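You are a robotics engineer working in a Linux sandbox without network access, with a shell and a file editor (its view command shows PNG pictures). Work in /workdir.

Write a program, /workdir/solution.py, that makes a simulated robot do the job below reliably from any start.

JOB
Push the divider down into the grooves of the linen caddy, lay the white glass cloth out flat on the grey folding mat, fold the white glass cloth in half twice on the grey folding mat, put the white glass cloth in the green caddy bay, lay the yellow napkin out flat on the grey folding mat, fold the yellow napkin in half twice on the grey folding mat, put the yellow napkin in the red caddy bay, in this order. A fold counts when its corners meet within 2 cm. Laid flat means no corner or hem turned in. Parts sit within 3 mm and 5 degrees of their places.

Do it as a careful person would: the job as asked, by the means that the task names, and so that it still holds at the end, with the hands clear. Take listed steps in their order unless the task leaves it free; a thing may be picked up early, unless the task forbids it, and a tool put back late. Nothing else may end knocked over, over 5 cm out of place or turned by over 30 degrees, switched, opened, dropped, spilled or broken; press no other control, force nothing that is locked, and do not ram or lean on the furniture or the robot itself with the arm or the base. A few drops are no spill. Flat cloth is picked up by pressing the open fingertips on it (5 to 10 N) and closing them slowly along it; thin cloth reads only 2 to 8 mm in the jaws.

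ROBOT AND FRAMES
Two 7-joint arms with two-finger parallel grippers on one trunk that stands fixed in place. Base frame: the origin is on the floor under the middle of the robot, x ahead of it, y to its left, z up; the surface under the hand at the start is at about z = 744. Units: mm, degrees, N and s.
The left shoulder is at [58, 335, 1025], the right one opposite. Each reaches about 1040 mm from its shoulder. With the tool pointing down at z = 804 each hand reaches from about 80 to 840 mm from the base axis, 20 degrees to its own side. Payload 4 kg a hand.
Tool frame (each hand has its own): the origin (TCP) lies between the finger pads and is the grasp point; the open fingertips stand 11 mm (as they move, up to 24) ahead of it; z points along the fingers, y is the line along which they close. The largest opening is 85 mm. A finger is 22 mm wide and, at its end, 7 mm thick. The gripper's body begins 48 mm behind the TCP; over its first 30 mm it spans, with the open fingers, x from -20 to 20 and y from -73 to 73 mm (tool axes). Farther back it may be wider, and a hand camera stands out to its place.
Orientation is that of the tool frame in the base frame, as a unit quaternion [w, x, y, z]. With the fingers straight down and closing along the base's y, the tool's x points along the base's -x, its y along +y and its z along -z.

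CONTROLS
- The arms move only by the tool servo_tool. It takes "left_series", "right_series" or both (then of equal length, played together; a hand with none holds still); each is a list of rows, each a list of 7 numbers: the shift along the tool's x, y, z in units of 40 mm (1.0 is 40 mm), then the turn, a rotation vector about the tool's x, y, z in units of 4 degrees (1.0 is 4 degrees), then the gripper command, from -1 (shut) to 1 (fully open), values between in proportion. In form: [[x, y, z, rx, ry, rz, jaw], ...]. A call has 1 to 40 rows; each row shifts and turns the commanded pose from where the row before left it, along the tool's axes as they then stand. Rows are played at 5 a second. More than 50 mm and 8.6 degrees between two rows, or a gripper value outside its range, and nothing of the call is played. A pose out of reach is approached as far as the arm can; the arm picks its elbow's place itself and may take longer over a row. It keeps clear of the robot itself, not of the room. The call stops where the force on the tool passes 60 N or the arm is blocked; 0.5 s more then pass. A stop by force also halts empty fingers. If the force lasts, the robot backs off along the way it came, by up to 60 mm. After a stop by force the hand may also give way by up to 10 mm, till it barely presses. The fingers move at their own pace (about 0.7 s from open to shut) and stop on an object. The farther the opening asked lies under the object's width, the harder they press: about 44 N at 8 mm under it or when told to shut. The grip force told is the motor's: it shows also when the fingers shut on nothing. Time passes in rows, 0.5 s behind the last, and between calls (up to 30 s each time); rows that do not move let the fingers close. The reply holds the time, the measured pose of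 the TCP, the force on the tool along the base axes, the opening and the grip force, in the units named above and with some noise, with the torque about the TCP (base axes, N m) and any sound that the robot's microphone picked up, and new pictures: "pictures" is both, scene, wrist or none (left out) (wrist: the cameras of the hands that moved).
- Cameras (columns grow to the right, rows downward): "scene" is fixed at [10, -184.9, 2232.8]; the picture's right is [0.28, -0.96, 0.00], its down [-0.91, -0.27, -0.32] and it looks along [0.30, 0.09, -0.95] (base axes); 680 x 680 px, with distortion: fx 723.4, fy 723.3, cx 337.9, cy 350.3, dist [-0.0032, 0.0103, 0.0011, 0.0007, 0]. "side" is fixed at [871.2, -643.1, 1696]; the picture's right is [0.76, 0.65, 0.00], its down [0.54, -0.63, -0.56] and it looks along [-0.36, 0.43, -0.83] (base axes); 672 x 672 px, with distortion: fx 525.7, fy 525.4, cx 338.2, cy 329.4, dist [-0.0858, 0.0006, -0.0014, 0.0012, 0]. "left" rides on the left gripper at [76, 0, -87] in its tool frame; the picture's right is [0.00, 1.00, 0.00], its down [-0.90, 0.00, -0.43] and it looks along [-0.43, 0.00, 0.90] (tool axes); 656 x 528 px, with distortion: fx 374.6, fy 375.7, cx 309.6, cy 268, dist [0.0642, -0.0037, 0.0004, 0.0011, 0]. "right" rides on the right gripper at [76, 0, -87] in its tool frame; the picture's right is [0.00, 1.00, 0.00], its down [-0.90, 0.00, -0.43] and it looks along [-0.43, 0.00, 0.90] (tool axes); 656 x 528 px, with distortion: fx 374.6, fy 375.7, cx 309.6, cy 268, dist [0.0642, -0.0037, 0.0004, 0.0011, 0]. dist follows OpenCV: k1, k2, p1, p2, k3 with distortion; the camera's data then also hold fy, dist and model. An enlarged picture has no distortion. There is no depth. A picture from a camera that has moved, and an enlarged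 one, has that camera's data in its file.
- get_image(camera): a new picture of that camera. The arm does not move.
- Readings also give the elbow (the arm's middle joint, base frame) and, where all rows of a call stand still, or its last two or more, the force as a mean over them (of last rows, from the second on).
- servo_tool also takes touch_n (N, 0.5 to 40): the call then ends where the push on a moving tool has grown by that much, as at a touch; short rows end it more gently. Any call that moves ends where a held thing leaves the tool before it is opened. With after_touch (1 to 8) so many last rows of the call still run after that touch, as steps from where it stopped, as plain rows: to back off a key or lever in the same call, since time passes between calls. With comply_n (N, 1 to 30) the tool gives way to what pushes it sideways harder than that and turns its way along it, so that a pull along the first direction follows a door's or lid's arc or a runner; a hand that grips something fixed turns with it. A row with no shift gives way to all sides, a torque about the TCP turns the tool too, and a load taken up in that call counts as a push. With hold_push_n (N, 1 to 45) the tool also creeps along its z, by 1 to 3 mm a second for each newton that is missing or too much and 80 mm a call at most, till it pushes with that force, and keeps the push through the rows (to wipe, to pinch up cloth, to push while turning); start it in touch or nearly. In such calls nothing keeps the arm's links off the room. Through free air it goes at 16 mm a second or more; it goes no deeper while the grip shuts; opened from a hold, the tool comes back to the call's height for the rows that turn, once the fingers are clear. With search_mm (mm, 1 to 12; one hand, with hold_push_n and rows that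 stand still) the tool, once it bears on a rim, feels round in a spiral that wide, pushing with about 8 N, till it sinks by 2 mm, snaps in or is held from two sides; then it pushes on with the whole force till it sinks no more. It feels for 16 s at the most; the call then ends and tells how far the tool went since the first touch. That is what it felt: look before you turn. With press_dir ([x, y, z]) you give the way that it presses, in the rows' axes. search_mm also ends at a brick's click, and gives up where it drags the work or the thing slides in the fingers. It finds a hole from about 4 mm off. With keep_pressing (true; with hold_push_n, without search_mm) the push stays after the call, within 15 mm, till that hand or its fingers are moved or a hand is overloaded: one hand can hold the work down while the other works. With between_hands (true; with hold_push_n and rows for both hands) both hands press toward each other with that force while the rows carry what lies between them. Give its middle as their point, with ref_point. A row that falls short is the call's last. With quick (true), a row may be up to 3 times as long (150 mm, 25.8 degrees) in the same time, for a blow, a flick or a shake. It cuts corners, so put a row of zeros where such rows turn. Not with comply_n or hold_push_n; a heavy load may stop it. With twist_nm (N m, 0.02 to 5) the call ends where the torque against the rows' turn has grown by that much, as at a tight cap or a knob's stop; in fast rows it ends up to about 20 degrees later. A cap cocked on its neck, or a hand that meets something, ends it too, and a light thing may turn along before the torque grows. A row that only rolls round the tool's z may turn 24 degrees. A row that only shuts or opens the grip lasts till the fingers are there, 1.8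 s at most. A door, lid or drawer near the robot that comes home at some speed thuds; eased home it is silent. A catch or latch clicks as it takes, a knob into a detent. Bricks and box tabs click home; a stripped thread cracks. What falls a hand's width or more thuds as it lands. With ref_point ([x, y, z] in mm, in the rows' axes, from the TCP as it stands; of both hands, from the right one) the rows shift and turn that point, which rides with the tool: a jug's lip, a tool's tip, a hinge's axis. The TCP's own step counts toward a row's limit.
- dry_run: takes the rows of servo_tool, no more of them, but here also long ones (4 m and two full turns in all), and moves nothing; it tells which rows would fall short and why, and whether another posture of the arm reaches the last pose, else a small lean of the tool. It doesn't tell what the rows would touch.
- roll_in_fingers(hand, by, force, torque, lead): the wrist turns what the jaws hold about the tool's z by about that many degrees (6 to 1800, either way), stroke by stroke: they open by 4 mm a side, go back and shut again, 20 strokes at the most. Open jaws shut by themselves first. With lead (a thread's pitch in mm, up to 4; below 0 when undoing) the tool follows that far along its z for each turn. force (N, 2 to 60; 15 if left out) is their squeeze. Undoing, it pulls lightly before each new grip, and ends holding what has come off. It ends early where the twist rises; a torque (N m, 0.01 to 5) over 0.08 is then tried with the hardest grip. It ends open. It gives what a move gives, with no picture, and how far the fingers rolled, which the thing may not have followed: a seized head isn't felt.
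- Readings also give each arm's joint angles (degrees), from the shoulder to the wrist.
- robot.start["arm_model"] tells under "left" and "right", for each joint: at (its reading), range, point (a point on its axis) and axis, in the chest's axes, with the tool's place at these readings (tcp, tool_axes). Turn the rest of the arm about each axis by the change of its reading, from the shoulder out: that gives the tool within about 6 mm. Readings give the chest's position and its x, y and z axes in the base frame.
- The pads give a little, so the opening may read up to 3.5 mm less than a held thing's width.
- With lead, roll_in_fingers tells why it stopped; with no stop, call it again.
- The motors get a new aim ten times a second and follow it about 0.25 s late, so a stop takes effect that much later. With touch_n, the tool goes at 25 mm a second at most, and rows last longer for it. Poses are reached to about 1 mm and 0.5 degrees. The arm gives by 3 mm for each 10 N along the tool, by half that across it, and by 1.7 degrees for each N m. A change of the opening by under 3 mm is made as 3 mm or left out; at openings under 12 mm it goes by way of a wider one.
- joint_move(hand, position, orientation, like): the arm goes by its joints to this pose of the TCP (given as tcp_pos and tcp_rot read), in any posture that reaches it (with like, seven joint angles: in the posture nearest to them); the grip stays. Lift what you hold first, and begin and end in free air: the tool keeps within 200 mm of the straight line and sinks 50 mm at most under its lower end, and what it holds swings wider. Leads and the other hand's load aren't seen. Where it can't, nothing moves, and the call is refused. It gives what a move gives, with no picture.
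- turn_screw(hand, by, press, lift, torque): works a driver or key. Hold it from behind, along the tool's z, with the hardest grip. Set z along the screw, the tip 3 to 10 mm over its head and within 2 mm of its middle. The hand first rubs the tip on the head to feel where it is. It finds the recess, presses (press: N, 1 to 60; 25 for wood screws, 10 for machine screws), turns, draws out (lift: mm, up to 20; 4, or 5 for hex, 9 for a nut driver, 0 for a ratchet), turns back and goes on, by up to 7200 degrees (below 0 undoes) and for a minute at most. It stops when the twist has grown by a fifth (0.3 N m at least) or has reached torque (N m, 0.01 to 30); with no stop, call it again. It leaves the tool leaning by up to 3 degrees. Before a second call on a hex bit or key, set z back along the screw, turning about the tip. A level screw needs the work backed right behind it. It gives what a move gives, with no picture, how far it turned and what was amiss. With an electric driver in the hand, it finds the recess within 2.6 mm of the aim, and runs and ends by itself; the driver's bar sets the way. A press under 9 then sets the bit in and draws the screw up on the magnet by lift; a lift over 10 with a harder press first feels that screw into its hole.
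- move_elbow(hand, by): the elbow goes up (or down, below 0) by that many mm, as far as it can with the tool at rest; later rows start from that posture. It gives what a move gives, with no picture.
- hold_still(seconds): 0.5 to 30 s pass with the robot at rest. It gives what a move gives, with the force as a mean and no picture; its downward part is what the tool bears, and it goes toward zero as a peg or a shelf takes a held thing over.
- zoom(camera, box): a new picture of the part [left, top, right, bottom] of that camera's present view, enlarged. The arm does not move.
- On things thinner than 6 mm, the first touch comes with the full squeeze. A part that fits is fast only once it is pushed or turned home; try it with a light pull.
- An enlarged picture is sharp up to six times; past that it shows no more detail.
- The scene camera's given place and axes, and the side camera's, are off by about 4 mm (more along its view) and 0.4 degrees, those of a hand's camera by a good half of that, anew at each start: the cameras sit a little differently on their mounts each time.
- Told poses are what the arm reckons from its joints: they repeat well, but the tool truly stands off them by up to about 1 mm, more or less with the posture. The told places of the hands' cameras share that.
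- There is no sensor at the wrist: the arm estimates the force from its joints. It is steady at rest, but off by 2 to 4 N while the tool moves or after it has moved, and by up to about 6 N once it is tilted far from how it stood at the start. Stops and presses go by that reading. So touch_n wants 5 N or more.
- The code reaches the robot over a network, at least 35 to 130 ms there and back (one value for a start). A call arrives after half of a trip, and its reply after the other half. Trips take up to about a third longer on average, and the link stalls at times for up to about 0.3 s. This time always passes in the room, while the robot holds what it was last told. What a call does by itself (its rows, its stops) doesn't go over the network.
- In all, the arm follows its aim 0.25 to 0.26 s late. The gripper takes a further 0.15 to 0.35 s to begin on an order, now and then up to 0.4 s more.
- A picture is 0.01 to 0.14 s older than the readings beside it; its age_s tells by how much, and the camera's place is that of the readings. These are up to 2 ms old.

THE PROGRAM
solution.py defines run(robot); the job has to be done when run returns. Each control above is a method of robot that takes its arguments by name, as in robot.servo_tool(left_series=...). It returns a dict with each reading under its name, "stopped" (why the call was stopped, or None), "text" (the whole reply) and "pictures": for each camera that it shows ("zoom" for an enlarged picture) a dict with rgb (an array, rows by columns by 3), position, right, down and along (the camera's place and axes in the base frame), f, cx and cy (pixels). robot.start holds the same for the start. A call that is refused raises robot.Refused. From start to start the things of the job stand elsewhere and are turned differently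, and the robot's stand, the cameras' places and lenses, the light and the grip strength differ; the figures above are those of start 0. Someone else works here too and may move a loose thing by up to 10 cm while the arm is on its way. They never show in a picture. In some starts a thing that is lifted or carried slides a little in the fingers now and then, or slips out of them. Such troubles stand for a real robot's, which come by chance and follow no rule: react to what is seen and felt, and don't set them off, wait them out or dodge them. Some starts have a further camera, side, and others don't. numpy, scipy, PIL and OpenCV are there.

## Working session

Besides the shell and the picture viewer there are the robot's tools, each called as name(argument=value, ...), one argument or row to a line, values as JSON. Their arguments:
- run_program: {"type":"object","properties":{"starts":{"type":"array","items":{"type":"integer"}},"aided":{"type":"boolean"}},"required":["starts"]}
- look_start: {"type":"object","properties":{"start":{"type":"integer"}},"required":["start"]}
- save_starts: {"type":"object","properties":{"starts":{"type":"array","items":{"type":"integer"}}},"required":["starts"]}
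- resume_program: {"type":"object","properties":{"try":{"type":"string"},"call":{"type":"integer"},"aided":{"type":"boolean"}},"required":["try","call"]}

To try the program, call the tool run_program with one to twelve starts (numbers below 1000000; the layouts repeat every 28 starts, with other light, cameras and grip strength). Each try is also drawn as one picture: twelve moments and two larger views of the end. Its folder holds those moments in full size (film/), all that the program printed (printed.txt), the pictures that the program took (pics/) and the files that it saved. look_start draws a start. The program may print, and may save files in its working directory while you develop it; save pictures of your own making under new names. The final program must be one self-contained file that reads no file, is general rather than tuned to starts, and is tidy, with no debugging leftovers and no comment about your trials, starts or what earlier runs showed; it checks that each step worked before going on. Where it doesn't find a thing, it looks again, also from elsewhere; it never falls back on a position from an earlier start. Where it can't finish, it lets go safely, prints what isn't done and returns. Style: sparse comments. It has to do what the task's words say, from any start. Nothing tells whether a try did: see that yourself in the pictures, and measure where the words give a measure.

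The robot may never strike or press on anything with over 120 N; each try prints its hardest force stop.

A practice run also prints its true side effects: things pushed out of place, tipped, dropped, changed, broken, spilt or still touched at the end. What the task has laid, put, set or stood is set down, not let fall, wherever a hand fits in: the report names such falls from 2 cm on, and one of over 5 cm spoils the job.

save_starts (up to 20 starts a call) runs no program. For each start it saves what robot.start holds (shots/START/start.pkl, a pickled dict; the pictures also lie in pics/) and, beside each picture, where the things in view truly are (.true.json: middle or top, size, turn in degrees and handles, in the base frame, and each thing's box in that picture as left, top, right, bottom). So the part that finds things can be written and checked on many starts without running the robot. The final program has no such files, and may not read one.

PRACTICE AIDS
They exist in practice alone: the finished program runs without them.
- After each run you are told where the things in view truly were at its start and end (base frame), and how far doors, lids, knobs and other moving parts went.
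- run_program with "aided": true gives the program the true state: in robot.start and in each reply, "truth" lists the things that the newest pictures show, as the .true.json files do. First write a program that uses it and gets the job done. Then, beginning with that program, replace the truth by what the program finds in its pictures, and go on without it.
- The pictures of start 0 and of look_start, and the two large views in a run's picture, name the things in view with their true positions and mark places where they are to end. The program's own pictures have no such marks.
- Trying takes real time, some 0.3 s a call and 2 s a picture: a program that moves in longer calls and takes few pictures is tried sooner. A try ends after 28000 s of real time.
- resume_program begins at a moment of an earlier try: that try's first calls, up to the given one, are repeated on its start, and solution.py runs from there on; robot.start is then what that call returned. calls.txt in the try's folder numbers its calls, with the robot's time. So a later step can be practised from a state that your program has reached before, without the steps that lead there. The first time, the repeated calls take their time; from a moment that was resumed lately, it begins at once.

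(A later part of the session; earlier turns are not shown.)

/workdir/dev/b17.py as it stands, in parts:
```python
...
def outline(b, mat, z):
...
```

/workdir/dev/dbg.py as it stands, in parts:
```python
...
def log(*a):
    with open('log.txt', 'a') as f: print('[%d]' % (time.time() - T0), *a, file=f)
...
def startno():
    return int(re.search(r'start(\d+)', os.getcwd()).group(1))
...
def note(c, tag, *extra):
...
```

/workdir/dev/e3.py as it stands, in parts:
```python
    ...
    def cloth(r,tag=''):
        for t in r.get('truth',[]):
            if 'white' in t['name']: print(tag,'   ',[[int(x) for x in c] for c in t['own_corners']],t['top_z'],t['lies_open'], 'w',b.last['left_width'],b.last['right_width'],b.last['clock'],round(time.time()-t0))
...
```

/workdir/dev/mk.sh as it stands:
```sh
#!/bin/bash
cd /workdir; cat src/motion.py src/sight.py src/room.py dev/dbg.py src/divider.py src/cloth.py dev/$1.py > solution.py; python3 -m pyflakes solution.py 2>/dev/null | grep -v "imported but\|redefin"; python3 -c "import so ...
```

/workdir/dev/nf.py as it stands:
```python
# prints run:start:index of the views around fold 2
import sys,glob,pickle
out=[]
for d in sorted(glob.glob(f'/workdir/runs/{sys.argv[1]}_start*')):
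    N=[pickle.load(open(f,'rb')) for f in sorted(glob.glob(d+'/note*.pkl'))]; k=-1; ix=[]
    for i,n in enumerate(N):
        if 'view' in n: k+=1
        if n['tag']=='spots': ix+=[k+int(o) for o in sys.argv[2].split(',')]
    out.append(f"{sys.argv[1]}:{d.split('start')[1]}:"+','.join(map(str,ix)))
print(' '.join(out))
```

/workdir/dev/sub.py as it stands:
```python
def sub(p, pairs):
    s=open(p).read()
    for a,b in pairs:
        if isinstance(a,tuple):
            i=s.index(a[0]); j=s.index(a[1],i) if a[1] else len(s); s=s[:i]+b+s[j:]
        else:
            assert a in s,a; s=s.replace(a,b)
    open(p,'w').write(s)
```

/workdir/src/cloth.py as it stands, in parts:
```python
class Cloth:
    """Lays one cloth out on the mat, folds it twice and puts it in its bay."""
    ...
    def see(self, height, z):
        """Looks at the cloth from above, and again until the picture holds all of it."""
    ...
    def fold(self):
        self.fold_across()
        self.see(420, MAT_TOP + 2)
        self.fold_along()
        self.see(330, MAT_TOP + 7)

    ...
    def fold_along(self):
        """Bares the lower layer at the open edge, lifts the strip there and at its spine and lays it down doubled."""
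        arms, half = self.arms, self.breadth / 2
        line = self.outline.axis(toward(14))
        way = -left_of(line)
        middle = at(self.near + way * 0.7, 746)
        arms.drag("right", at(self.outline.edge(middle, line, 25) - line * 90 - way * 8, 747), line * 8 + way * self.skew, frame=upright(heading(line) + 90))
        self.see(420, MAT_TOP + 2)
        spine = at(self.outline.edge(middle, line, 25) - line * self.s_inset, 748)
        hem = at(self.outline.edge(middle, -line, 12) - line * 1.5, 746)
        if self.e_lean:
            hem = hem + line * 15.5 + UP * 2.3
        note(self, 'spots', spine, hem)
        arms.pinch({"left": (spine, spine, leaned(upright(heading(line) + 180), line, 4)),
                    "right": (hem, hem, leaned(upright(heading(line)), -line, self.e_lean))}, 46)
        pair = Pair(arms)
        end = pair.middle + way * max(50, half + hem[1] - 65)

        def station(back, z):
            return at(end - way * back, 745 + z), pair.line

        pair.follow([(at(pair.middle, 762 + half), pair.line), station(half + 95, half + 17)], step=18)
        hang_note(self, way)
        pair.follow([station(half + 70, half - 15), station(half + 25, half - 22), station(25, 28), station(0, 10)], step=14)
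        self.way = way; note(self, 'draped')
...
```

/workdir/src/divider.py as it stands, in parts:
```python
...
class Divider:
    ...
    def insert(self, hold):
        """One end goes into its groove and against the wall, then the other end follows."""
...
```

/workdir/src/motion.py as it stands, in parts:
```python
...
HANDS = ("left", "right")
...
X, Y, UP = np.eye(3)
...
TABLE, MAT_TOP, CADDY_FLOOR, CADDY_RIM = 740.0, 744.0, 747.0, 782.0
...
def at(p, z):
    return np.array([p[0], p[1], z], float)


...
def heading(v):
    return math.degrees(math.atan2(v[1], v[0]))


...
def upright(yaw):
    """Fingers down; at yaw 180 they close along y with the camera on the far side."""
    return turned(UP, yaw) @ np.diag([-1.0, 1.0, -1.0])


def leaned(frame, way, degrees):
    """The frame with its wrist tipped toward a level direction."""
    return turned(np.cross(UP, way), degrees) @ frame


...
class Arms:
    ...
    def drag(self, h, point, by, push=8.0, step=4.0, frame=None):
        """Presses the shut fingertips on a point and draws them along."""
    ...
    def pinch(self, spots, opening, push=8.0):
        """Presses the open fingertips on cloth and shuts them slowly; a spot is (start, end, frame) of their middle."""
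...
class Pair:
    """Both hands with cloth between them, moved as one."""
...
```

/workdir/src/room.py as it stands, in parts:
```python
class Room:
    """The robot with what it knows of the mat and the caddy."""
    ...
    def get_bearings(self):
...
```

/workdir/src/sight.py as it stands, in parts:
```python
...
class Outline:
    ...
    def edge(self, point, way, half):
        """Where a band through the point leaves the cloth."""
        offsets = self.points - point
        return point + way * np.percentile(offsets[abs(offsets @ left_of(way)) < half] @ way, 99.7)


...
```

```bash
cd /workdir
python3 - <<'E'
import sys; sys.path.insert(0,'dev')
from sub import sub
sub('src/cloth.py',[(('        arms.drag("right", at(self.outline.edge(middle, line, 25) - line * 90','        pair = Pair(arms)\n        end ='),
'''        arms.drag("right", at(self.outline.edge(middle, line, 25) - line * 65, 747), line * 8)
        self.see(420, MAT_TOP + 2)
        spine = at(self.outline.edge(middle, line, 25) - line * 12, 748)
        hem = at(self.outline.edge(middle, -line, 12) - line * 1.5, 746)
        note(self, 'spots', spine, hem)
        pin, roll, push = self.pin
        frames = leaned(upright(heading(line) + 180), line, 4), upright(heading(line))
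        arms.pinch({h: (p, p - way * pin, leaned(frame, way, roll)) for h, p, frame in zip(HANDS, (spine, hem), frames)}, 46, push)
''')])
E
cat > dev/e43.py <<'E'

def run(robot):
    room = Room(robot); room.get_bearings(); n = startno() // 28
    c = Cloth(room, 'white', 280, 360, 'green'); c.pin = [(23, 1, 12), (0, 0, 24)][n % 2]; log('VARIANT', c.pin)
    c.see(560, TABLE + 2); c.fold()
E
dev/mk.sh e43
```

```text
(no output)
```

run_program(
  starts=[11,39,67,95,123,151,179,207,235,263,291,319],
  aided=true,
)

```text
start 11: the program ran to its end; ended at 145 s after 44 calls; force stops 0; side effects: none; picture: runs/049_start11/film.png
truly, at the start (base frame, mm): linen caddy middle [528.0, -486.0, 761.0], turned -80.0 degrees; divider middle [715.0, -19.0, 781.0], turned -75.0 degrees; white glass cloth middle [453.0, 321.0, 741.0], its own corners [[297.0, 499.0, 741.0], [320.0, 139.0, 741.0], [600.0, 148.0, 741.0], [576.0, 509.0, 741.0]], 100% lying open; grey folding mat top [485.0, -95.0, 744.0], turned -90.0 degrees; green caddy bay top [429.0, -503.0, 747.0], turned -80.0 degrees; yellow napkin middle [661.0, 326.0, 740.0], its own corners [[515.0, 493.0, 741.0], [495.0, 192.0, 741.0], [798.0, 166.0, 741.0], [817.0, 468.0, 742.0]], 100% lying open; red caddy bay top [626.0, -469.0, 747.0], turned -80.0 degrees; slotted rest middle [715.0, -19.0, 752.0], turned -75.0 degrees
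truly, at the end (base frame, mm): linen caddy middle [528.0, -486.0, 761.0], turned -80.0 degrees; divider middle [715.0, -19.0, 781.0], turned -75.0 degrees; white glass cloth middle [456.0, -51.0, 749.0], its own corners [[367.0, 20.0, 748.0], [375.0, 13.0, 745.0], [377.0, 21.0, 746.0], [378.0, 20.0, 748.0]], 27% lying open; grey folding mat top [485.0, -95.0, 744.0], turned -90.0 degrees; green caddy bay top [429.0, -503.0, 747.0], turned -80.0 degrees; yellow napkin middle [661.0, 326.0, 740.0], its own corners [[515.0, 493.0, 741.0], [495.0, 191.0, 741.0], [798.0, 166.0, 741.0], [817.0, 468.0, 742.0]], 100% lying open; red caddy bay top [626.0, -469.0, 747.0], turned -80.0 degrees; slotted rest middle [715.0, -19.0, 752.0], turned -75.0 degrees

start 39: the program ran to its end; ended at 142 s after 44 calls; force stops 0; side effects: none; picture: runs/049_start39/film.png
truly, at the start (base frame, mm): linen caddy middle [528.0, -486.0, 761.0], turned -80.0 degrees; divider middle [715.0, -19.0, 781.0], turned -75.0 degrees; white glass cloth middle [453.0, 321.0, 741.0], its own corners [[297.0, 499.0, 741.0], [320.0, 139.0, 741.0], [600.0, 148.0, 741.0], [576.0, 509.0, 741.0]], 100% lying open; grey folding mat top [485.0, -95.0, 744.0], turned -90.0 degrees; green caddy bay top [429.0, -503.0, 747.0], turned -80.0 degrees; yellow napkin middle [661.0, 326.0, 740.0], its own corners [[515.0, 493.0, 741.0], [495.0, 192.0, 741.0], [798.0, 166.0, 741.0], [817.0, 468.0, 742.0]], 100% lying open; red caddy bay top [626.0, -469.0, 747.0], turned -80.0 degrees; slotted rest middle [715.0, -19.0, 752.0], turned -75.0 degrees
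truly, at the end (base frame, mm): linen caddy middle [528.0, -486.0, 761.0], turned -80.0 degrees; divider middle [715.0, -19.0, 781.0], turned -75.0 degrees; white glass cloth middle [457.0, -68.0, 749.0], its own corners [[369.0, 11.0, 745.0], [376.0, -8.0, 745.0], [382.0, 7.0, 746.0], [384.0, 9.0, 746.0]], 27% lying open; grey folding mat top [485.0, -95.0, 744.0], turned -90.0 degrees; green caddy bay top [429.0, -503.0, 747.0], turned -80.0 degrees; yellow napkin middle [661.0, 326.0, 740.0], its own corners [[515.0, 493.0, 741.0], [495.0, 191.0, 741.0], [798.0, 166.0, 741.0], [817.0, 468.0, 742.0]], 100% lying open; red caddy bay top [626.0, -469.0, 747.0], turned -80.0 degrees; slotted rest middle [715.0, -19.0, 752.0], turned -75.0 degrees

start 67: the program ran to its end; ended at 144 s after 44 calls; force stops 0; side effects: none; picture: runs/049_start67/film.png
truly, at the start (base frame, mm): linen caddy middle [528.0, -486.0, 761.0], turned -80.0 degrees; divider middle [715.0, -19.0, 781.0], turned -75.0 degrees; white glass cloth middle [453.0, 321.0, 741.0], its own corners [[297.0, 499.0, 741.0], [320.0, 139.0, 741.0], [600.0, 148.0, 741.0], [576.0, 509.0, 741.0]], 100% lying open; grey folding mat top [485.0, -95.0, 744.0], turned -90.0 degrees; green caddy bay top [429.0, -503.0, 747.0], turned -80.0 degrees; yellow napkin middle [661.0, 326.0, 740.0], its own corners [[515.0, 493.0, 741.0], [495.0, 192.0, 741.0], [798.0, 166.0, 741.0], [817.0, 468.0, 742.0]], 100% lying open; red caddy bay top [626.0, -469.0, 747.0], turned -80.0 degrees; slotted rest middle [715.0, -19.0, 752.0], turned -75.0 degrees
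truly, at the end (base frame, mm): linen caddy middle [528.0, -486.0, 761.0], turned -80.0 degrees; divider middle [715.0, -19.0, 781.0], turned -75.0 degrees; white glass cloth middle [455.0, -56.0, 749.0], its own corners [[365.0, 18.0, 745.0], [372.0, 3.0, 745.0], [382.0, 19.0, 746.0], [376.0, 16.0, 747.0]], 27% lying open; grey folding mat top [485.0, -95.0, 744.0], turned -90.0 degrees; green caddy bay top [429.0, -503.0, 747.0], turned -80.0 degrees; yellow napkin middle [661.0, 326.0, 740.0], its own corners [[515.0, 493.0, 741.0], [495.0, 192.0, 741.0], [798.0, 166.0, 741.0], [817.0, 468.0, 742.0]], 100% lying open; red caddy bay top [626.0, -469.0, 747.0], turned -80.0 degrees; slotted rest middle [715.0, -19.0, 752.0], turned -75.0 degrees

start 95: the program ran to its end; ended at 144 s after 44 calls; force stops 0; side effects: none; picture: runs/049_start95/film.png
truly, at the start (base frame, mm): linen caddy middle [528.0, -486.0, 761.0], turned -80.0 degrees; divider middle [715.0, -19.0, 781.0], turned -75.0 degrees; white glass cloth middle [453.0, 321.0, 741.0], its own corners [[297.0, 499.0, 741.0], [320.0, 139.0, 741.0], [600.0, 148.0, 741.0], [576.0, 509.0, 741.0]], 100% lying open; grey folding mat top [485.0, -95.0, 744.0], turned -90.0 degrees; green caddy bay top [429.0, -503.0, 747.0], turned -80.0 degrees; yellow napkin middle [661.0, 326.0, 740.0], its own corners [[515.0, 493.0, 741.0], [495.0, 192.0, 741.0], [798.0, 166.0, 741.0], [817.0, 468.0, 742.0]], 100% lying open; red caddy bay top [626.0, -469.0, 747.0], turned -80.0 degrees; slotted rest middle [715.0, -19.0, 752.0], turned -75.0 degrees
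truly, at the end (base frame, mm): linen caddy middle [528.0, -486.0, 761.0], turned -80.0 degrees; divider middle [715.0, -19.0, 781.0], turned -75.0 degrees; white glass cloth middle [458.0, -68.0, 750.0], its own corners [[369.0, 6.0, 745.0], [371.0, -11.0, 745.0], [383.0, 6.0, 747.0], [386.0, 7.0, 748.0]], 27% lying open; grey folding mat top [485.0, -95.0, 744.0], turned -90.0 degrees; green caddy bay top [429.0, -503.0, 747.0], turned -80.0 degrees; yellow napkin middle [661.0, 326.0, 740.0], its own corners [[515.0, 493.0, 741.0], [495.0, 192.0, 741.0], [798.0, 166.0, 741.0], [817.0, 468.0, 742.0]], 100% lying open; red caddy bay top [626.0, -469.0, 747.0], turned -80.0 degrees; slotted rest middle [715.0, -19.0, 752.0], turned -75.0 degrees

start 123: the program ran to its end; ended at 143 s after 44 calls; force stops 0; side effects: none; picture: runs/049_start123/film.png
truly, at the start (base frame, mm): linen caddy middle [528.0, -486.0, 761.0], turned -80.0 degrees; divider middle [715.0, -19.0, 781.0], turned -75.0 degrees; white glass cloth middle [453.0, 321.0, 741.0], its own corners [[297.0, 499.0, 741.0], [320.0, 139.0, 741.0], [600.0, 148.0, 741.0], [576.0, 509.0, 741.0]], 100% lying open; grey folding mat top [485.0, -95.0, 744.0], turned -90.0 degrees; green caddy bay top [429.0, -503.0, 747.0], turned -80.0 degrees; yellow napkin middle [661.0, 326.0, 740.0], its own corners [[515.0, 493.0, 741.0], [495.0, 192.0, 741.0], [798.0, 166.0, 741.0], [817.0, 468.0, 742.0]], 100% lying open; red caddy bay top [626.0, -469.0, 747.0], turned -80.0 degrees; leaflet middle [864.0, -378.0, 873.0], turned -91.0 degrees; slotted rest middle [715.0, -19.0, 752.0], turned -75.0 degrees
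truly, at the end (base frame, mm): linen caddy middle [528.0, -486.0, 761.0], turned -80.0 degrees; divider middle [715.0, -19.0, 781.0], turned -75.0 degrees; white glass cloth middle [452.0, -62.0, 750.0], its own corners [[367.0, 19.0, 755.0], [381.0, -30.0, 758.0], [390.0, 21.0, 750.0], [378.0, 18.0, 754.0]], 28% lying open; grey folding mat top [485.0, -95.0, 744.0], turned -90.0 degrees; green caddy bay top [429.0, -503.0, 747.0], turned -80.0 degrees; yellow napkin middle [661.0, 326.0, 740.0], its own corners [[515.0, 493.0, 741.0], [495.0, 192.0, 741.0], [798.0, 166.0, 741.0], [817.0, 468.0, 742.0]], 100% lying open; red caddy bay top [626.0, -469.0, 747.0], turned -80.0 degrees; slotted rest middle [715.0, -19.0, 752.0], turned -75.0 degrees

start 151: the program ran to its end; ended at 143 s after 44 calls; force stops 0; side effects: none; picture: runs/049_start151/film.png
truly, at the start (base frame, mm): linen caddy middle [528.0, -486.0, 761.0], turned -80.0 degrees; divider middle [715.0, -19.0, 781.0], turned -75.0 degrees; white glass cloth middle [453.0, 321.0, 741.0], its own corners [[297.0, 499.0, 741.0], [320.0, 139.0, 741.0], [600.0, 148.0, 741.0], [576.0, 509.0, 741.0]], 100% lying open; grey folding mat top [485.0, -95.0, 744.0], turned -90.0 degrees; green caddy bay top [429.0, -503.0, 747.0], turned -80.0 degrees; yellow napkin middle [661.0, 326.0, 740.0], its own corners [[515.0, 493.0, 741.0], [495.0, 192.0, 741.0], [798.0, 166.0, 741.0], [817.0, 468.0, 742.0]], 100% lying open; red caddy bay top [626.0, -469.0, 747.0], turned -80.0 degrees; slotted rest middle [715.0, -19.0, 752.0], turned -75.0 degrees; leaflet middle [864.0, -378.0, 873.0], turned -91.0 degrees
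truly, at the end (base frame, mm): linen caddy middle [528.0, -486.0, 761.0], turned -80.0 degrees; divider middle [715.0, -19.0, 781.0], turned -75.0 degrees; white glass cloth middle [457.0, -72.0, 749.0], its own corners [[364.0, 4.0, 745.0], [377.0, -10.0, 745.0], [388.0, 5.0, 746.0], [382.0, 6.0, 748.0]], 27% lying open; grey folding mat top [485.0, -95.0, 744.0], turned -90.0 degrees; green caddy bay top [429.0, -503.0, 747.0], turned -80.0 degrees; yellow napkin middle [661.0, 326.0, 740.0], its own corners [[515.0, 493.0, 741.0], [495.0, 192.0, 741.0], [798.0, 166.0, 741.0], [817.0, 468.0, 742.0]], 100% lying open; red caddy bay top [626.0, -469.0, 747.0], turned -80.0 degrees; slotted rest middle [715.0, -19.0, 752.0], turned -75.0 degrees

start 179: the program ran to its end; ended at 140 s after 44 calls; force stops 0; side effects: none; picture: runs/049_start179/film.png
truly, at the start (base frame, mm): linen caddy middle [528.0, -486.0, 761.0], turned -80.0 degrees; divider middle [715.0, -20.0, 781.0], turned -75.0 degrees; white glass cloth middle [453.0, 321.0, 741.0], its own corners [[297.0, 499.0, 741.0], [320.0, 139.0, 741.0], [600.0, 148.0, 741.0], [576.0, 508.0, 741.0]], 100% lying open; grey folding mat top [485.0, -95.0, 744.0], turned -90.0 degrees; green caddy bay top [429.0, -503.0, 747.0], turned -80.0 degrees; yellow napkin middle [661.0, 326.0, 740.0], its own corners [[515.0, 493.0, 741.0], [495.0, 191.0, 741.0], [798.0, 166.0, 741.0], [817.0, 467.0, 742.0]], 100% lying open; red caddy bay top [626.0, -469.0, 747.0], turned -80.0 degrees; slotted rest middle [715.0, -20.0, 752.0], turned -75.0 degrees; leaflet middle [864.0, -379.0, 873.0], turned -91.0 degrees
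truly, at the end (base frame, mm): linen caddy middle [528.0, -486.0, 761.0], turned -80.0 degrees; divider middle [715.0, -20.0, 781.0], turned -75.0 degrees; white glass cloth middle [456.0, -58.0, 749.0], its own corners [[367.0, 21.0, 745.0], [378.0, 8.0, 745.0], [383.0, 19.0, 747.0], [386.0, 20.0, 748.0]], 27% lying open; grey folding mat top [485.0, -95.0, 744.0], turned -90.0 degrees; green caddy bay top [429.0, -503.0, 747.0], turned -80.0 degrees; yellow napkin middle [661.0, 326.0, 740.0], its own corners [[515.0, 493.0, 741.0], [495.0, 191.0, 741.0], [798.0, 166.0, 741.0], [817.0, 467.0, 742.0]], 100% lying open; red caddy bay top [626.0, -469.0, 747.0], turned -80.0 degrees; slotted rest middle [715.0, -20.0, 752.0], turned -75.0 degrees

start 207: the program ran to its end; ended at 146 s after 44 calls; force stops 0; side effects: none; picture: runs/049_start207/film.png
truly, at the start (base frame, mm): linen caddy middle [528.0, -486.0, 761.0], turned -80.0 degrees; divider middle [715.0, -19.0, 781.0], turned -75.0 degrees; white glass cloth middle [453.0, 321.0, 741.0], its own corners [[297.0, 499.0, 741.0], [320.0, 139.0, 741.0], [600.0, 148.0, 741.0], [576.0, 509.0, 741.0]], 100% lying open; grey folding mat top [485.0, -95.0, 744.0], turned -90.0 degrees; green caddy bay top [429.0, -503.0, 747.0], turned -80.0 degrees; yellow napkin middle [661.0, 326.0, 740.0], its own corners [[515.0, 493.0, 741.0], [495.0, 192.0, 741.0], [798.0, 166.0, 741.0], [817.0, 468.0, 742.0]], 100% lying open; red caddy bay top [626.0, -469.0, 747.0], turned -80.0 degrees; slotted rest middle [715.0, -19.0, 752.0], turned -75.0 degrees; leaflet middle [864.0, -378.0, 873.0], turned -91.0 degrees
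truly, at the end (base frame, mm): linen caddy middle [528.0, -486.0, 761.0], turned -80.0 degrees; divider middle [715.0, -19.0, 781.0], turned -75.0 degrees; white glass cloth middle [461.0, -69.0, 751.0], its own corners [[372.0, 11.0, 745.0], [387.0, -8.0, 745.0], [394.0, 9.0, 745.0], [392.0, 9.0, 747.0]], 26% lying open; grey folding mat top [485.0, -95.0, 744.0], turned -90.0 degrees; green caddy bay top [429.0, -503.0, 747.0], turned -80.0 degrees; yellow napkin middle [661.0, 326.0, 740.0], its own corners [[515.0, 493.0, 741.0], [495.0, 192.0, 741.0], [798.0, 166.0, 741.0], [817.0, 468.0, 742.0]], 100% lying open; red caddy bay top [626.0, -469.0, 747.0], turned -80.0 degrees; slotted rest middle [715.0, -19.0, 752.0], turned -75.0 degrees

start 235: the program ran to its end; ended at 146 s after 44 calls; force stops 0; side effects: none; picture: runs/049_start235/film.png
truly, at the start (base frame, mm): linen caddy middle [528.0, -486.0, 761.0], turned -80.0 degrees; divider middle [715.0, -19.0, 781.0], turned -75.0 degrees; white glass cloth middle [453.0, 321.0, 741.0], its own corners [[297.0, 499.0, 741.0], [320.0, 139.0, 741.0], [600.0, 148.0, 741.0], [576.0, 509.0, 741.0]], 100% lying open; grey folding mat top [485.0, -95.0, 744.0], turned -90.0 degrees; green caddy bay top [429.0, -503.0, 747.0], turned -80.0 degrees; yellow napkin middle [661.0, 326.0, 740.0], its own corners [[515.0, 493.0, 741.0], [495.0, 192.0, 741.0], [798.0, 166.0, 741.0], [817.0, 468.0, 742.0]], 100% lying open; red caddy bay top [626.0, -469.0, 747.0], turned -80.0 degrees; slotted rest middle [715.0, -19.0, 752.0], turned -75.0 degrees; leaflet middle [864.0, -378.0, 873.0], turned -91.0 degrees
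truly, at the end (base frame, mm): linen caddy middle [528.0, -486.0, 761.0], turned -80.0 degrees; divider middle [715.0, -19.0, 781.0], turned -75.0 degrees; white glass cloth middle [458.0, -51.0, 749.0], its own corners [[371.0, 29.0, 745.0], [374.0, 6.0, 745.0], [392.0, 29.0, 745.0], [382.0, 26.0, 746.0]], 27% lying open; grey folding mat top [485.0, -95.0, 744.0], turned -90.0 degrees; green caddy bay top [429.0, -503.0, 747.0], turned -80.0 degrees; yellow napkin middle [661.0, 326.0, 740.0], its own corners [[515.0, 493.0, 741.0], [495.0, 191.0, 741.0], [798.0, 166.0, 741.0], [817.0, 468.0, 742.0]], 100% lying open; red caddy bay top [626.0, -469.0, 747.0], turned -80.0 degrees; slotted rest middle [715.0, -19.0, 752.0], turned -75.0 degrees

start 263: the program ran to its end; ended at 145 s after 44 calls; force stops 0; side effects: none; picture: runs/049_start263/film.png
truly, at the start (base frame, mm): linen caddy middle [528.0, -486.0, 761.0], turned -80.0 degrees; divider middle [715.0, -19.0, 781.0], turned -75.0 degrees; white glass cloth middle [453.0, 321.0, 741.0], its own corners [[297.0, 499.0, 741.0], [320.0, 139.0, 741.0], [600.0, 148.0, 741.0], [576.0, 509.0, 741.0]], 100% lying open; grey folding mat top [485.0, -95.0, 744.0], turned -90.0 degrees; green caddy bay top [429.0, -503.0, 747.0], turned -80.0 degrees; yellow napkin middle [661.0, 326.0, 740.0], its own corners [[515.0, 493.0, 741.0], [495.0, 192.0, 741.0], [798.0, 166.0, 741.0], [817.0, 468.0, 742.0]], 100% lying open; red caddy bay top [626.0, -469.0, 747.0], turned -80.0 degrees; slotted rest middle [715.0, -19.0, 752.0], turned -75.0 degrees
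truly, at the end (base frame, mm): linen caddy middle [528.0, -486.0, 761.0], turned -80.0 degrees; divider middle [715.0, -19.0, 781.0], turned -75.0 degrees; white glass cloth middle [460.0, -78.0, 749.0], its own corners [[367.0, 0.0, 745.0], [386.0, -11.0, 745.0], [391.0, -4.0, 746.0], [381.0, -2.0, 747.0]], 28% lying open; grey folding mat top [485.0, -95.0, 744.0], turned -90.0 degrees; green caddy bay top [429.0, -503.0, 747.0], turned -80.0 degrees; yellow napkin middle [661.0, 326.0, 740.0], its own corners [[515.0, 493.0, 741.0], [495.0, 192.0, 741.0], [798.0, 166.0, 741.0], [817.0, 468.0, 742.0]], 100% lying open; red caddy bay top [626.0, -469.0, 747.0], turned -80.0 degrees; slotted rest middle [715.0, -19.0, 752.0], turned -75.0 degrees

start 291: the program ran to its end; ended at 143 s after 45 calls; force stops 0; side effects: none; picture: runs/049_start291/film.png
truly, at the start (base frame, mm): linen caddy middle [528.0, -486.0, 761.0], turned -80.0 degrees; divider middle [715.0, -19.0, 781.0], turned -75.0 degrees; white glass cloth middle [453.0, 321.0, 741.0], its own corners [[297.0, 499.0, 741.0], [320.0, 139.0, 741.0], [600.0, 148.0, 741.0], [576.0, 509.0, 741.0]], 100% lying open; grey folding mat top [485.0, -95.0, 744.0], turned -90.0 degrees; green caddy bay top [429.0, -503.0, 747.0], turned -80.0 degrees; yellow napkin middle [661.0, 326.0, 740.0], its own corners [[515.0, 493.0, 741.0], [495.0, 192.0, 741.0], [798.0, 166.0, 741.0], [817.0, 468.0, 742.0]], 100% lying open; red caddy bay top [626.0, -469.0, 747.0], turned -80.0 degrees; slotted rest middle [715.0, -19.0, 752.0], turned -75.0 degrees
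truly, at the end (base frame, mm): linen caddy middle [528.0, -486.0, 761.0], turned -80.0 degrees; divider middle [715.0, -19.0, 781.0], turned -75.0 degrees; white glass cloth middle [489.0, -32.0, 755.0], its own corners [[438.0, 47.0, 766.0], [441.0, 16.0, 745.0], [453.0, 19.0, 745.0], [458.0, 74.0, 759.0]], 24% lying open; grey folding mat top [485.0, -95.0, 744.0], turned -90.0 degrees; green caddy bay top [429.0, -503.0, 747.0], turned -80.0 degrees; yellow napkin middle [661.0, 326.0, 740.0], its own corners [[515.0, 493.0, 741.0], [495.0, 192.0, 741.0], [798.0, 166.0, 741.0], [817.0, 468.0, 742.0]], 100% lying open; red caddy bay top [626.0, -469.0, 747.0], turned -80.0 degrees; slotted rest middle [715.0, -19.0, 752.0], turned -75.0 degrees

start 319: the program ran to its end; ended at 142 s after 44 calls; force stops 0; side effects: none; picture: runs/049_start319/film.png
truly, at the start (base frame, mm): linen caddy middle [528.0, -486.0, 761.0], turned -80.0 degrees; divider middle [715.0, -19.0, 781.0], turned -75.0 degrees; white glass cloth middle [453.0, 321.0, 741.0], its own corners [[297.0, 499.0, 741.0], [320.0, 139.0, 741.0], [600.0, 148.0, 741.0], [576.0, 509.0, 741.0]], 100% lying open; grey folding mat top [485.0, -95.0, 744.0], turned -90.0 degrees; green caddy bay top [429.0, -503.0, 747.0], turned -80.0 degrees; yellow napkin middle [661.0, 326.0, 740.0], its own corners [[515.0, 493.0, 741.0], [495.0, 192.0, 741.0], [798.0, 166.0, 741.0], [817.0, 468.0, 742.0]], 100% lying open; red caddy bay top [626.0, -469.0, 747.0], turned -80.0 degrees; slotted rest middle [715.0, -19.0, 752.0], turned -75.0 degrees
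truly, at the end (base frame, mm): linen caddy middle [528.0, -486.0, 761.0], turned -80.0 degrees; divider middle [715.0, -19.0, 781.0], turned -75.0 degrees; white glass cloth middle [457.0, -71.0, 749.0], its own corners [[368.0, 8.0, 747.0], [380.0, -7.0, 745.0], [385.0, 4.0, 746.0], [384.0, 6.0, 748.0]], 27% lying open; grey folding mat top [485.0, -95.0, 744.0], turned -90.0 degrees; green caddy bay top [429.0, -503.0, 747.0], turned -80.0 degrees; yellow napkin middle [661.0, 326.0, 740.0], its own corners [[515.0, 493.0, 741.0], [495.0, 192.0, 741.0], [798.0, 166.0, 741.0], [817.0, 468.0, 742.0]], 100% lying open; red caddy bay top [626.0, -469.0, 747.0], turned -80.0 degrees; slotted rest middle [715.0, -19.0, 752.0], turned -75.0 degrees
```

```bash
cd /workdir && for d in $(ls -d runs/049_start* | sort -V); do echo "${d##*_} $(grep VARIANT $d/log.txt | cut -d' ' -f3-) $(grep pinch $d/log.txt | tail -1 | sed 's/.*pinch//') $(grep -E 'SPREAD' $d/log.txt | tail -1 | sed 's/.*see //; s/ at .*//') $(grep '!!' $d/log.txt | cut -c1-80)"; done; for d in $(ls -d runs/049_start* | sort -V); do echo "${d##*_} $(grep 'hang s' $d/log.txt | sed 's/.*hang//')  $(grep spots $d/log.txt | sed 's/.*spots//; s/len.*t [0-9]*//')"; done; python3 dev/np.py 4 440 135 $(python3 dev/nf.py 049 1)
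```

```text
start11 (23, 1, 12)  [(3.5, 8.2, 746), (3.2, 5.1, 746)] a [3, -6, 2, 0] b [7, 1, -3, -4] SPREAD 11 
start39 (0, 0, 24)  [(2.3, 22.5, 745), (2.3, 23.0, 746)] a [8, -12, 1, 3] b [7, 5, -5, -7] SPREAD 20 
start67 (23, 1, 12)  [(2.5, 7.6, 746), (4.0, 4.6, 746)] a [6, -10, 3, 1] b [7, 5, -9, -3] SPREAD 19 
start95 (0, 0, 24)  [(4.1, 11.5, 746), (3.1, 11.1, 745)] a [6, -11, 3, 3] b [7, 9, -7, -10] SPREAD 24 
start123 (23, 1, 12)  [(8.0, 26.1, 746), (2.8, 7.3, 746)] a [15, -36, 11, 11] b [9, 7, -14, -2] SPREAD 52 
start151 (0, 0, 24)  [(2.4, 22.0, 746), (6.5, 7.8, 745)] a [6, -11, 1, 4] b [13, 3, -11, -5] SPREAD 24 
start179 (23, 1, 12)  [(2.8, 5.6, 746), (3.9, 4.8, 746)] a [7, -9, 1, 1] b [10, 3, -5, -8] SPREAD 19 
start207 (0, 0, 24)  [(1.9, 26.9, 746), (6.8, 8.4, 746)] a [9, -13, 2, 2] b [13, 2, -8, -6] SPREAD 24 
start235 (23, 1, 12)  [(2.3, 13.6, 746), (3.4, 6.8, 746)] a [8, -15, 4, 3] b [7, 9, -13, -3] SPREAD 29 
start263 (0, 0, 24)  [(6.8, 10.3, 746), (5.6, 7.3, 745)] a [8, -8, -2, 2] b [13, -3, -10, 0] SPREAD 24 
start291 (23, 1, 12)  [(8.4, 22.3, 746), (6.1, 5.1, 746)] a [10, -21, -21, 31] b [7, 12, -1, -19] SPREAD 62 [294]   !! 115.8 stopped in row 5 (right hand): the held thing left the tool; th
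start319 (0, 0, 24)  [(2.2, 27.7, 746), (5.0, 6.6, 746)] a [8, -10, 0, 2] b [10, 2, -6, -5] SPREAD 19 
start11  s [-27, -6, -14, -21] b [55, 55, 51, 45] z [30, 34, 27, 30] [(2.4, 4.5), (2.7, 3.4)]   gapL [4, 7] gapR [1, 11]  [[121, 2], [-12, 3]]
start39  s [-29, -8, -14, -16] b [55, 58, 44, 40] z [22, 36, 21, 24] [(1.9, 22.8), (2.3, 22.7)]   gapL [5, 8] gapR [2, 12]  [[122, 2], [-10, 4]]
start67  s [-9, 6, 5, -9] b [52, 53, 39, 42] z [27, 41, 25, 28] [(2.5, 7.6), (1.9, 31.9)]   gapL [5, 8] gapR [0, 10]  [[120, 2], [-13, 3]]
start95  s [-27, -9, -12, -26] b [58, 66, 52, 43] z [23, 36, 20, 24] [(2.4, 6.3), (2.4, 8.7)]   gapL [6, 9] gapR [2, 12]  [[119, 3], [-12, 4]]
start123  s [-38, -9, -18, -31] b [67, 70, 50, 55] z [29, 44, 24, 29] [(2.8, 12.9), (2.4, 7.4)]   gapL [4, 10] gapR [3, 11]  [[120, 4], [-12, 4]]
start151  s [-35, -5, -11, -22] b [65, 55, 42, 46] z [26, 38, 21, 25] [(2.0, 21.9), (2.4, 22.0)]   gapL [5, 9] gapR [2, 11]  [[120, 3], [-12, 4]]
start179  s [-26, -12, -19, -21] b [61, 64, 48, 39] z [30, 43, 26, 30] [(2.0, 39.5), (2.0, 39.5)]   gapL [5, 8] gapR [3, 11]  [[121, 4], [-11, 5]]
start207  s [-28, -13, -11, -30] b [59, 60, 44, 42] z [20, 39, 19, 25] [(1.9, 26.7), (1.9, 26.9)]   gapL [11, 8] gapR [3, 11]  [[120, 3], [-14, 4]]
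start235  s [-30, -2, -10, -21] b [60, 60, 43, 47] z [29, 44, 27, 31] [(1.9, 13.0), (2.7, 3.1)]   gapL [5, 9] gapR [3, 13]  [[120, 5], [-13, 5]]
start263  s [-29, -3, -7, -25] b [63, 45, 40, 48] z [22, 24, 18, 23] [(2.0, 43.8), (1.6, 43.7)]   gapL [5, 7] gapR [3, 11]  [[119, 6], [-14, 7]]
start291  s [-156, 136, 144, -145] b [49, 38, 35, 45] z [0, 2, 0, 0] [(7.6, 20.2), (0.0, 19.3)]   gapL [5, 10] gapR [3, 12]  [[119, 2], [-13, 2]]
start319  s [-29, -11, -16, -20] b [64, 64, 48, 47] z [24, 37, 20, 23] [(2.2, 27.5), (2.2, 28.0)]   gapL [3, 8] gapR [3, 11]  [[121, 3], [-12, 3]]
```

View /workdir/pics/m.png

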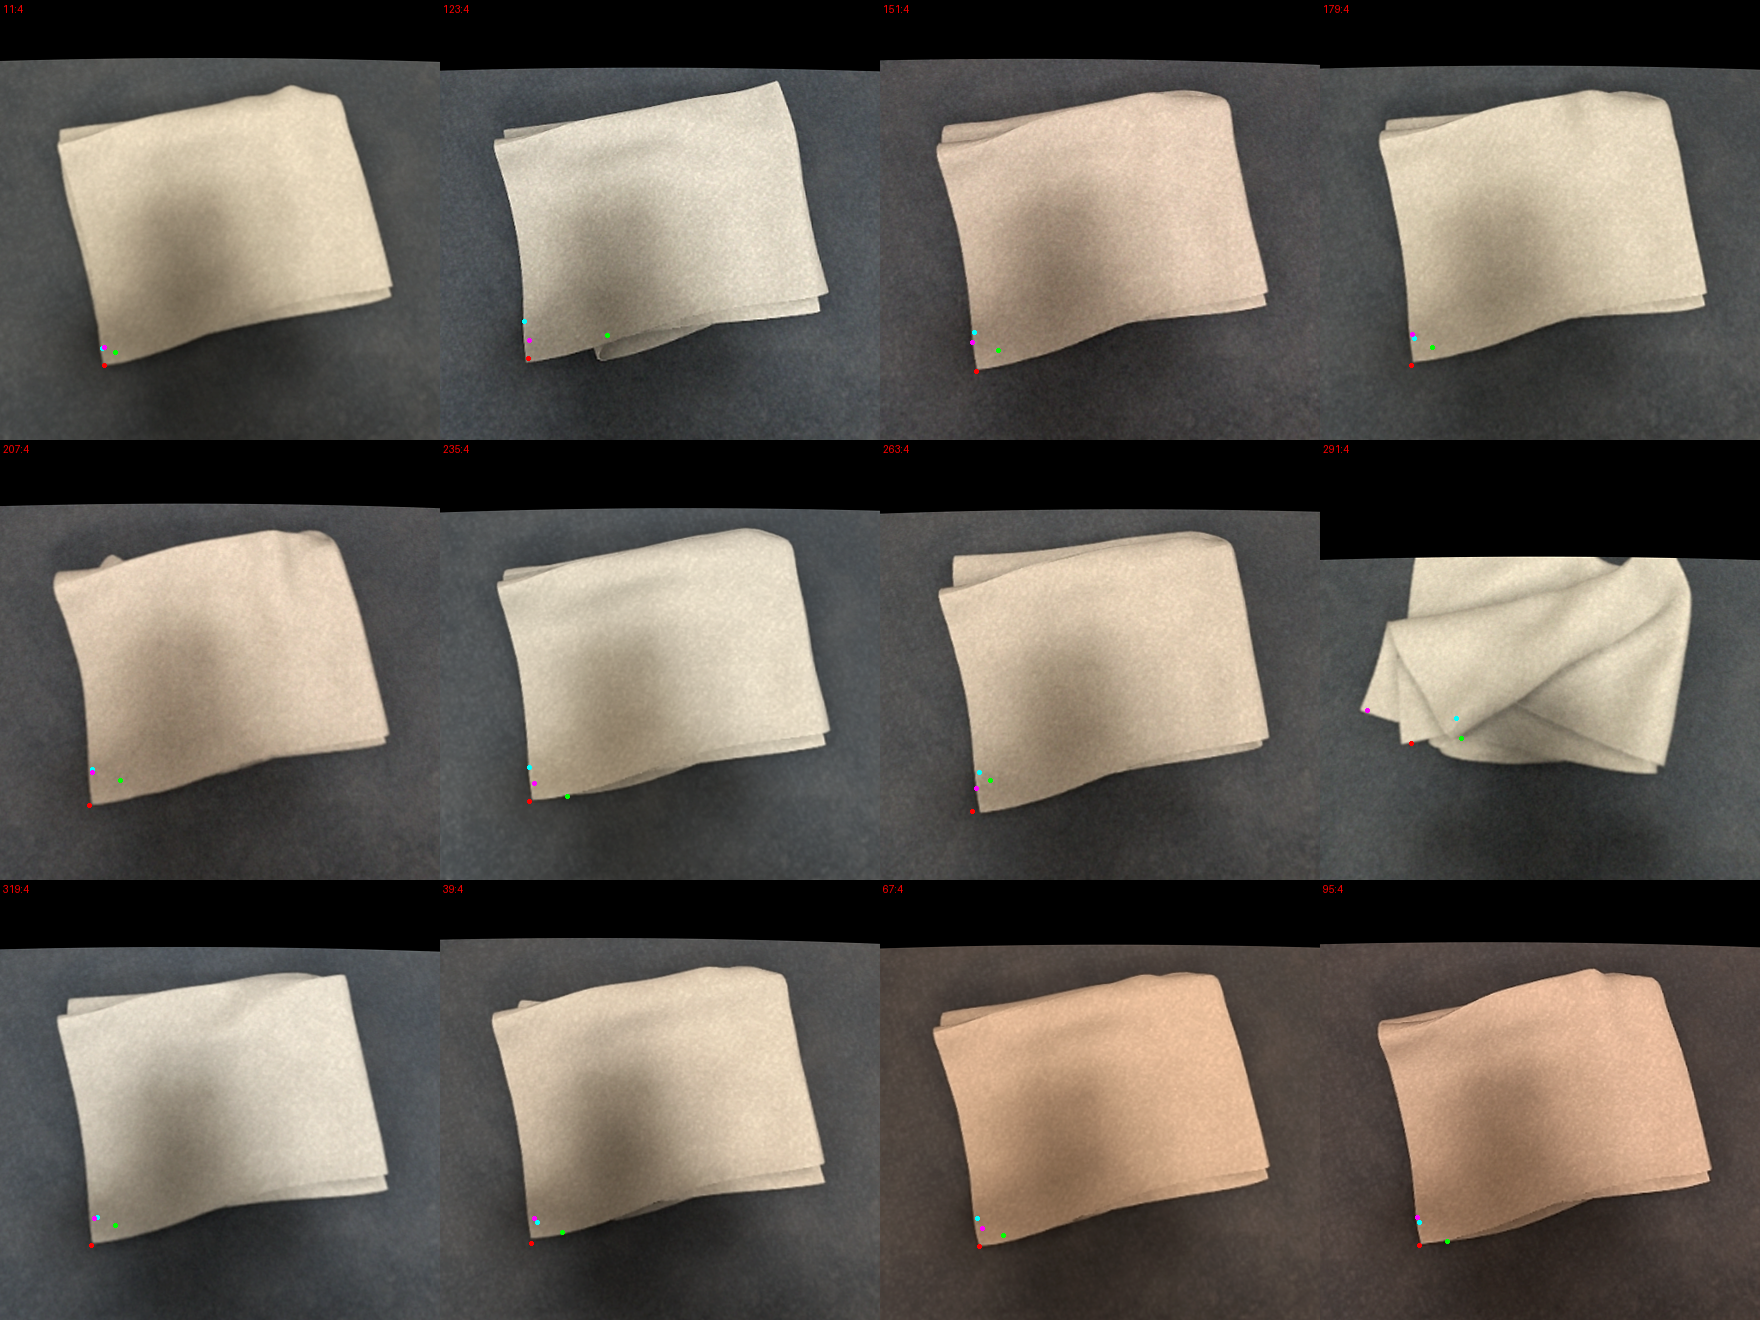

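```bash
cd /workdir
python3 - <<'E'
import sys; sys.path.insert(0,'dev')
from sub import sub
sub('src/cloth.py',[(('        arms.drag("right", at(self.outline.edge(middle, line, 25) - line * 65','        end = pair.middle + way * max'),
'''        V = dict(dict(cut=0, slide=8, s_in=12, s_off=0, e_in=1.5, e_off=0, e_lean=0, gap=0, swing=0, push=24), **self.V)
        if V['cut']:
            arms.drag("right", at(self.outline.edge(self.outline.edge(middle, line, 25) - line * 100, way, 15) - way * 35, 747), way * V['cut'], frame=upright(heading(line) + 90))
        if V['slide']:
            arms.drag("right", at(self.outline.edge(middle, line, 25) - line * 65, 747), line * V['slide'])
        if V['slide'] or V['cut']:
            self.see(420, MAT_TOP + 2)
        spine = at(self.outline.edge(middle, line, 25) - line * V['s_in'] + way * V['s_off'], 748)
        hem = at(self.outline.edge(middle, -line, 12) - line * V['e_in'] + way * V['e_off'], 746)
        if V['e_lean']:
            hem = hem + line * 15.5 + UP * 2.3
        note(self, 'spots', spine, hem)
        frames = leaned(upright(heading(line) + 180), line, 4), leaned(upright(heading(line)), -line, V['e_lean'])
        arms.pinch({h: (p, p, frame) for h, p, frame in zip(HANDS, (spine, hem), frames)}, 46, V['push'])
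        pair = Pair(arms)
        pair.gap += V['gap']
        pair.frames["right"] = leaned(pair.frames["right"], pair.line, V['swing'])
''')])
E
cat > dev/e44.py <<'E'

VS = [dict(e_off=-5, gap=6), dict(e_off=-5, swing=6), dict(cut=9), dict(cut=9, gap=6), dict(e_lean=12, slide=0), dict(e_lean=12, slide=0, cut=9),
      dict(e_off=-5, s_off=-3), dict(slide=0, e_in=4), dict(gap=12), dict(cut=9, swing=6), dict(e_off=-5, gap=-10), dict(s_in=20)]
def run(robot):
    room = Room(robot); room.get_bearings(); n = startno() // 28
    c = Cloth(room, 'white', 280, 360, 'green'); c.V = VS[n]; log('VARIANT', c.V)
    c.see(560, TABLE + 2); c.fold()
E
cat > dev/f2.sh <<'E'
#!/bin/bash
for d in $(ls -d /workdir/runs/$1_start* | sort -V); do echo "${d##*_start} $(grep VARIANT $d/log.txt | cut -d' ' -f3- | tr -d "':," ) | $(grep pinch $d/log.txt | tail -1 | sed 's/.*pinch//; s/, [0-9.]*, 7[0-9]*//g') $(grep spots $d/log.txt | sed 's/.*spots//; s/len.*t [0-9]*//' | tr -d ,) $(grep 'hang s' $d/log.txt | sed 's/.*\] b/hb/; s/ z.*//' | tr -d ,) | $(grep -E 'SPREAD' $d/log.txt | tail -1 | sed 's/.*see //; s/ at .*//' | tr -d ,) $(grep -E '!!|SHORT' $d/log.txt | cut -c1-80)"; done
E
chmod +x dev/f2.sh; dev/mk.sh e44
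```

```text
(no output)
```

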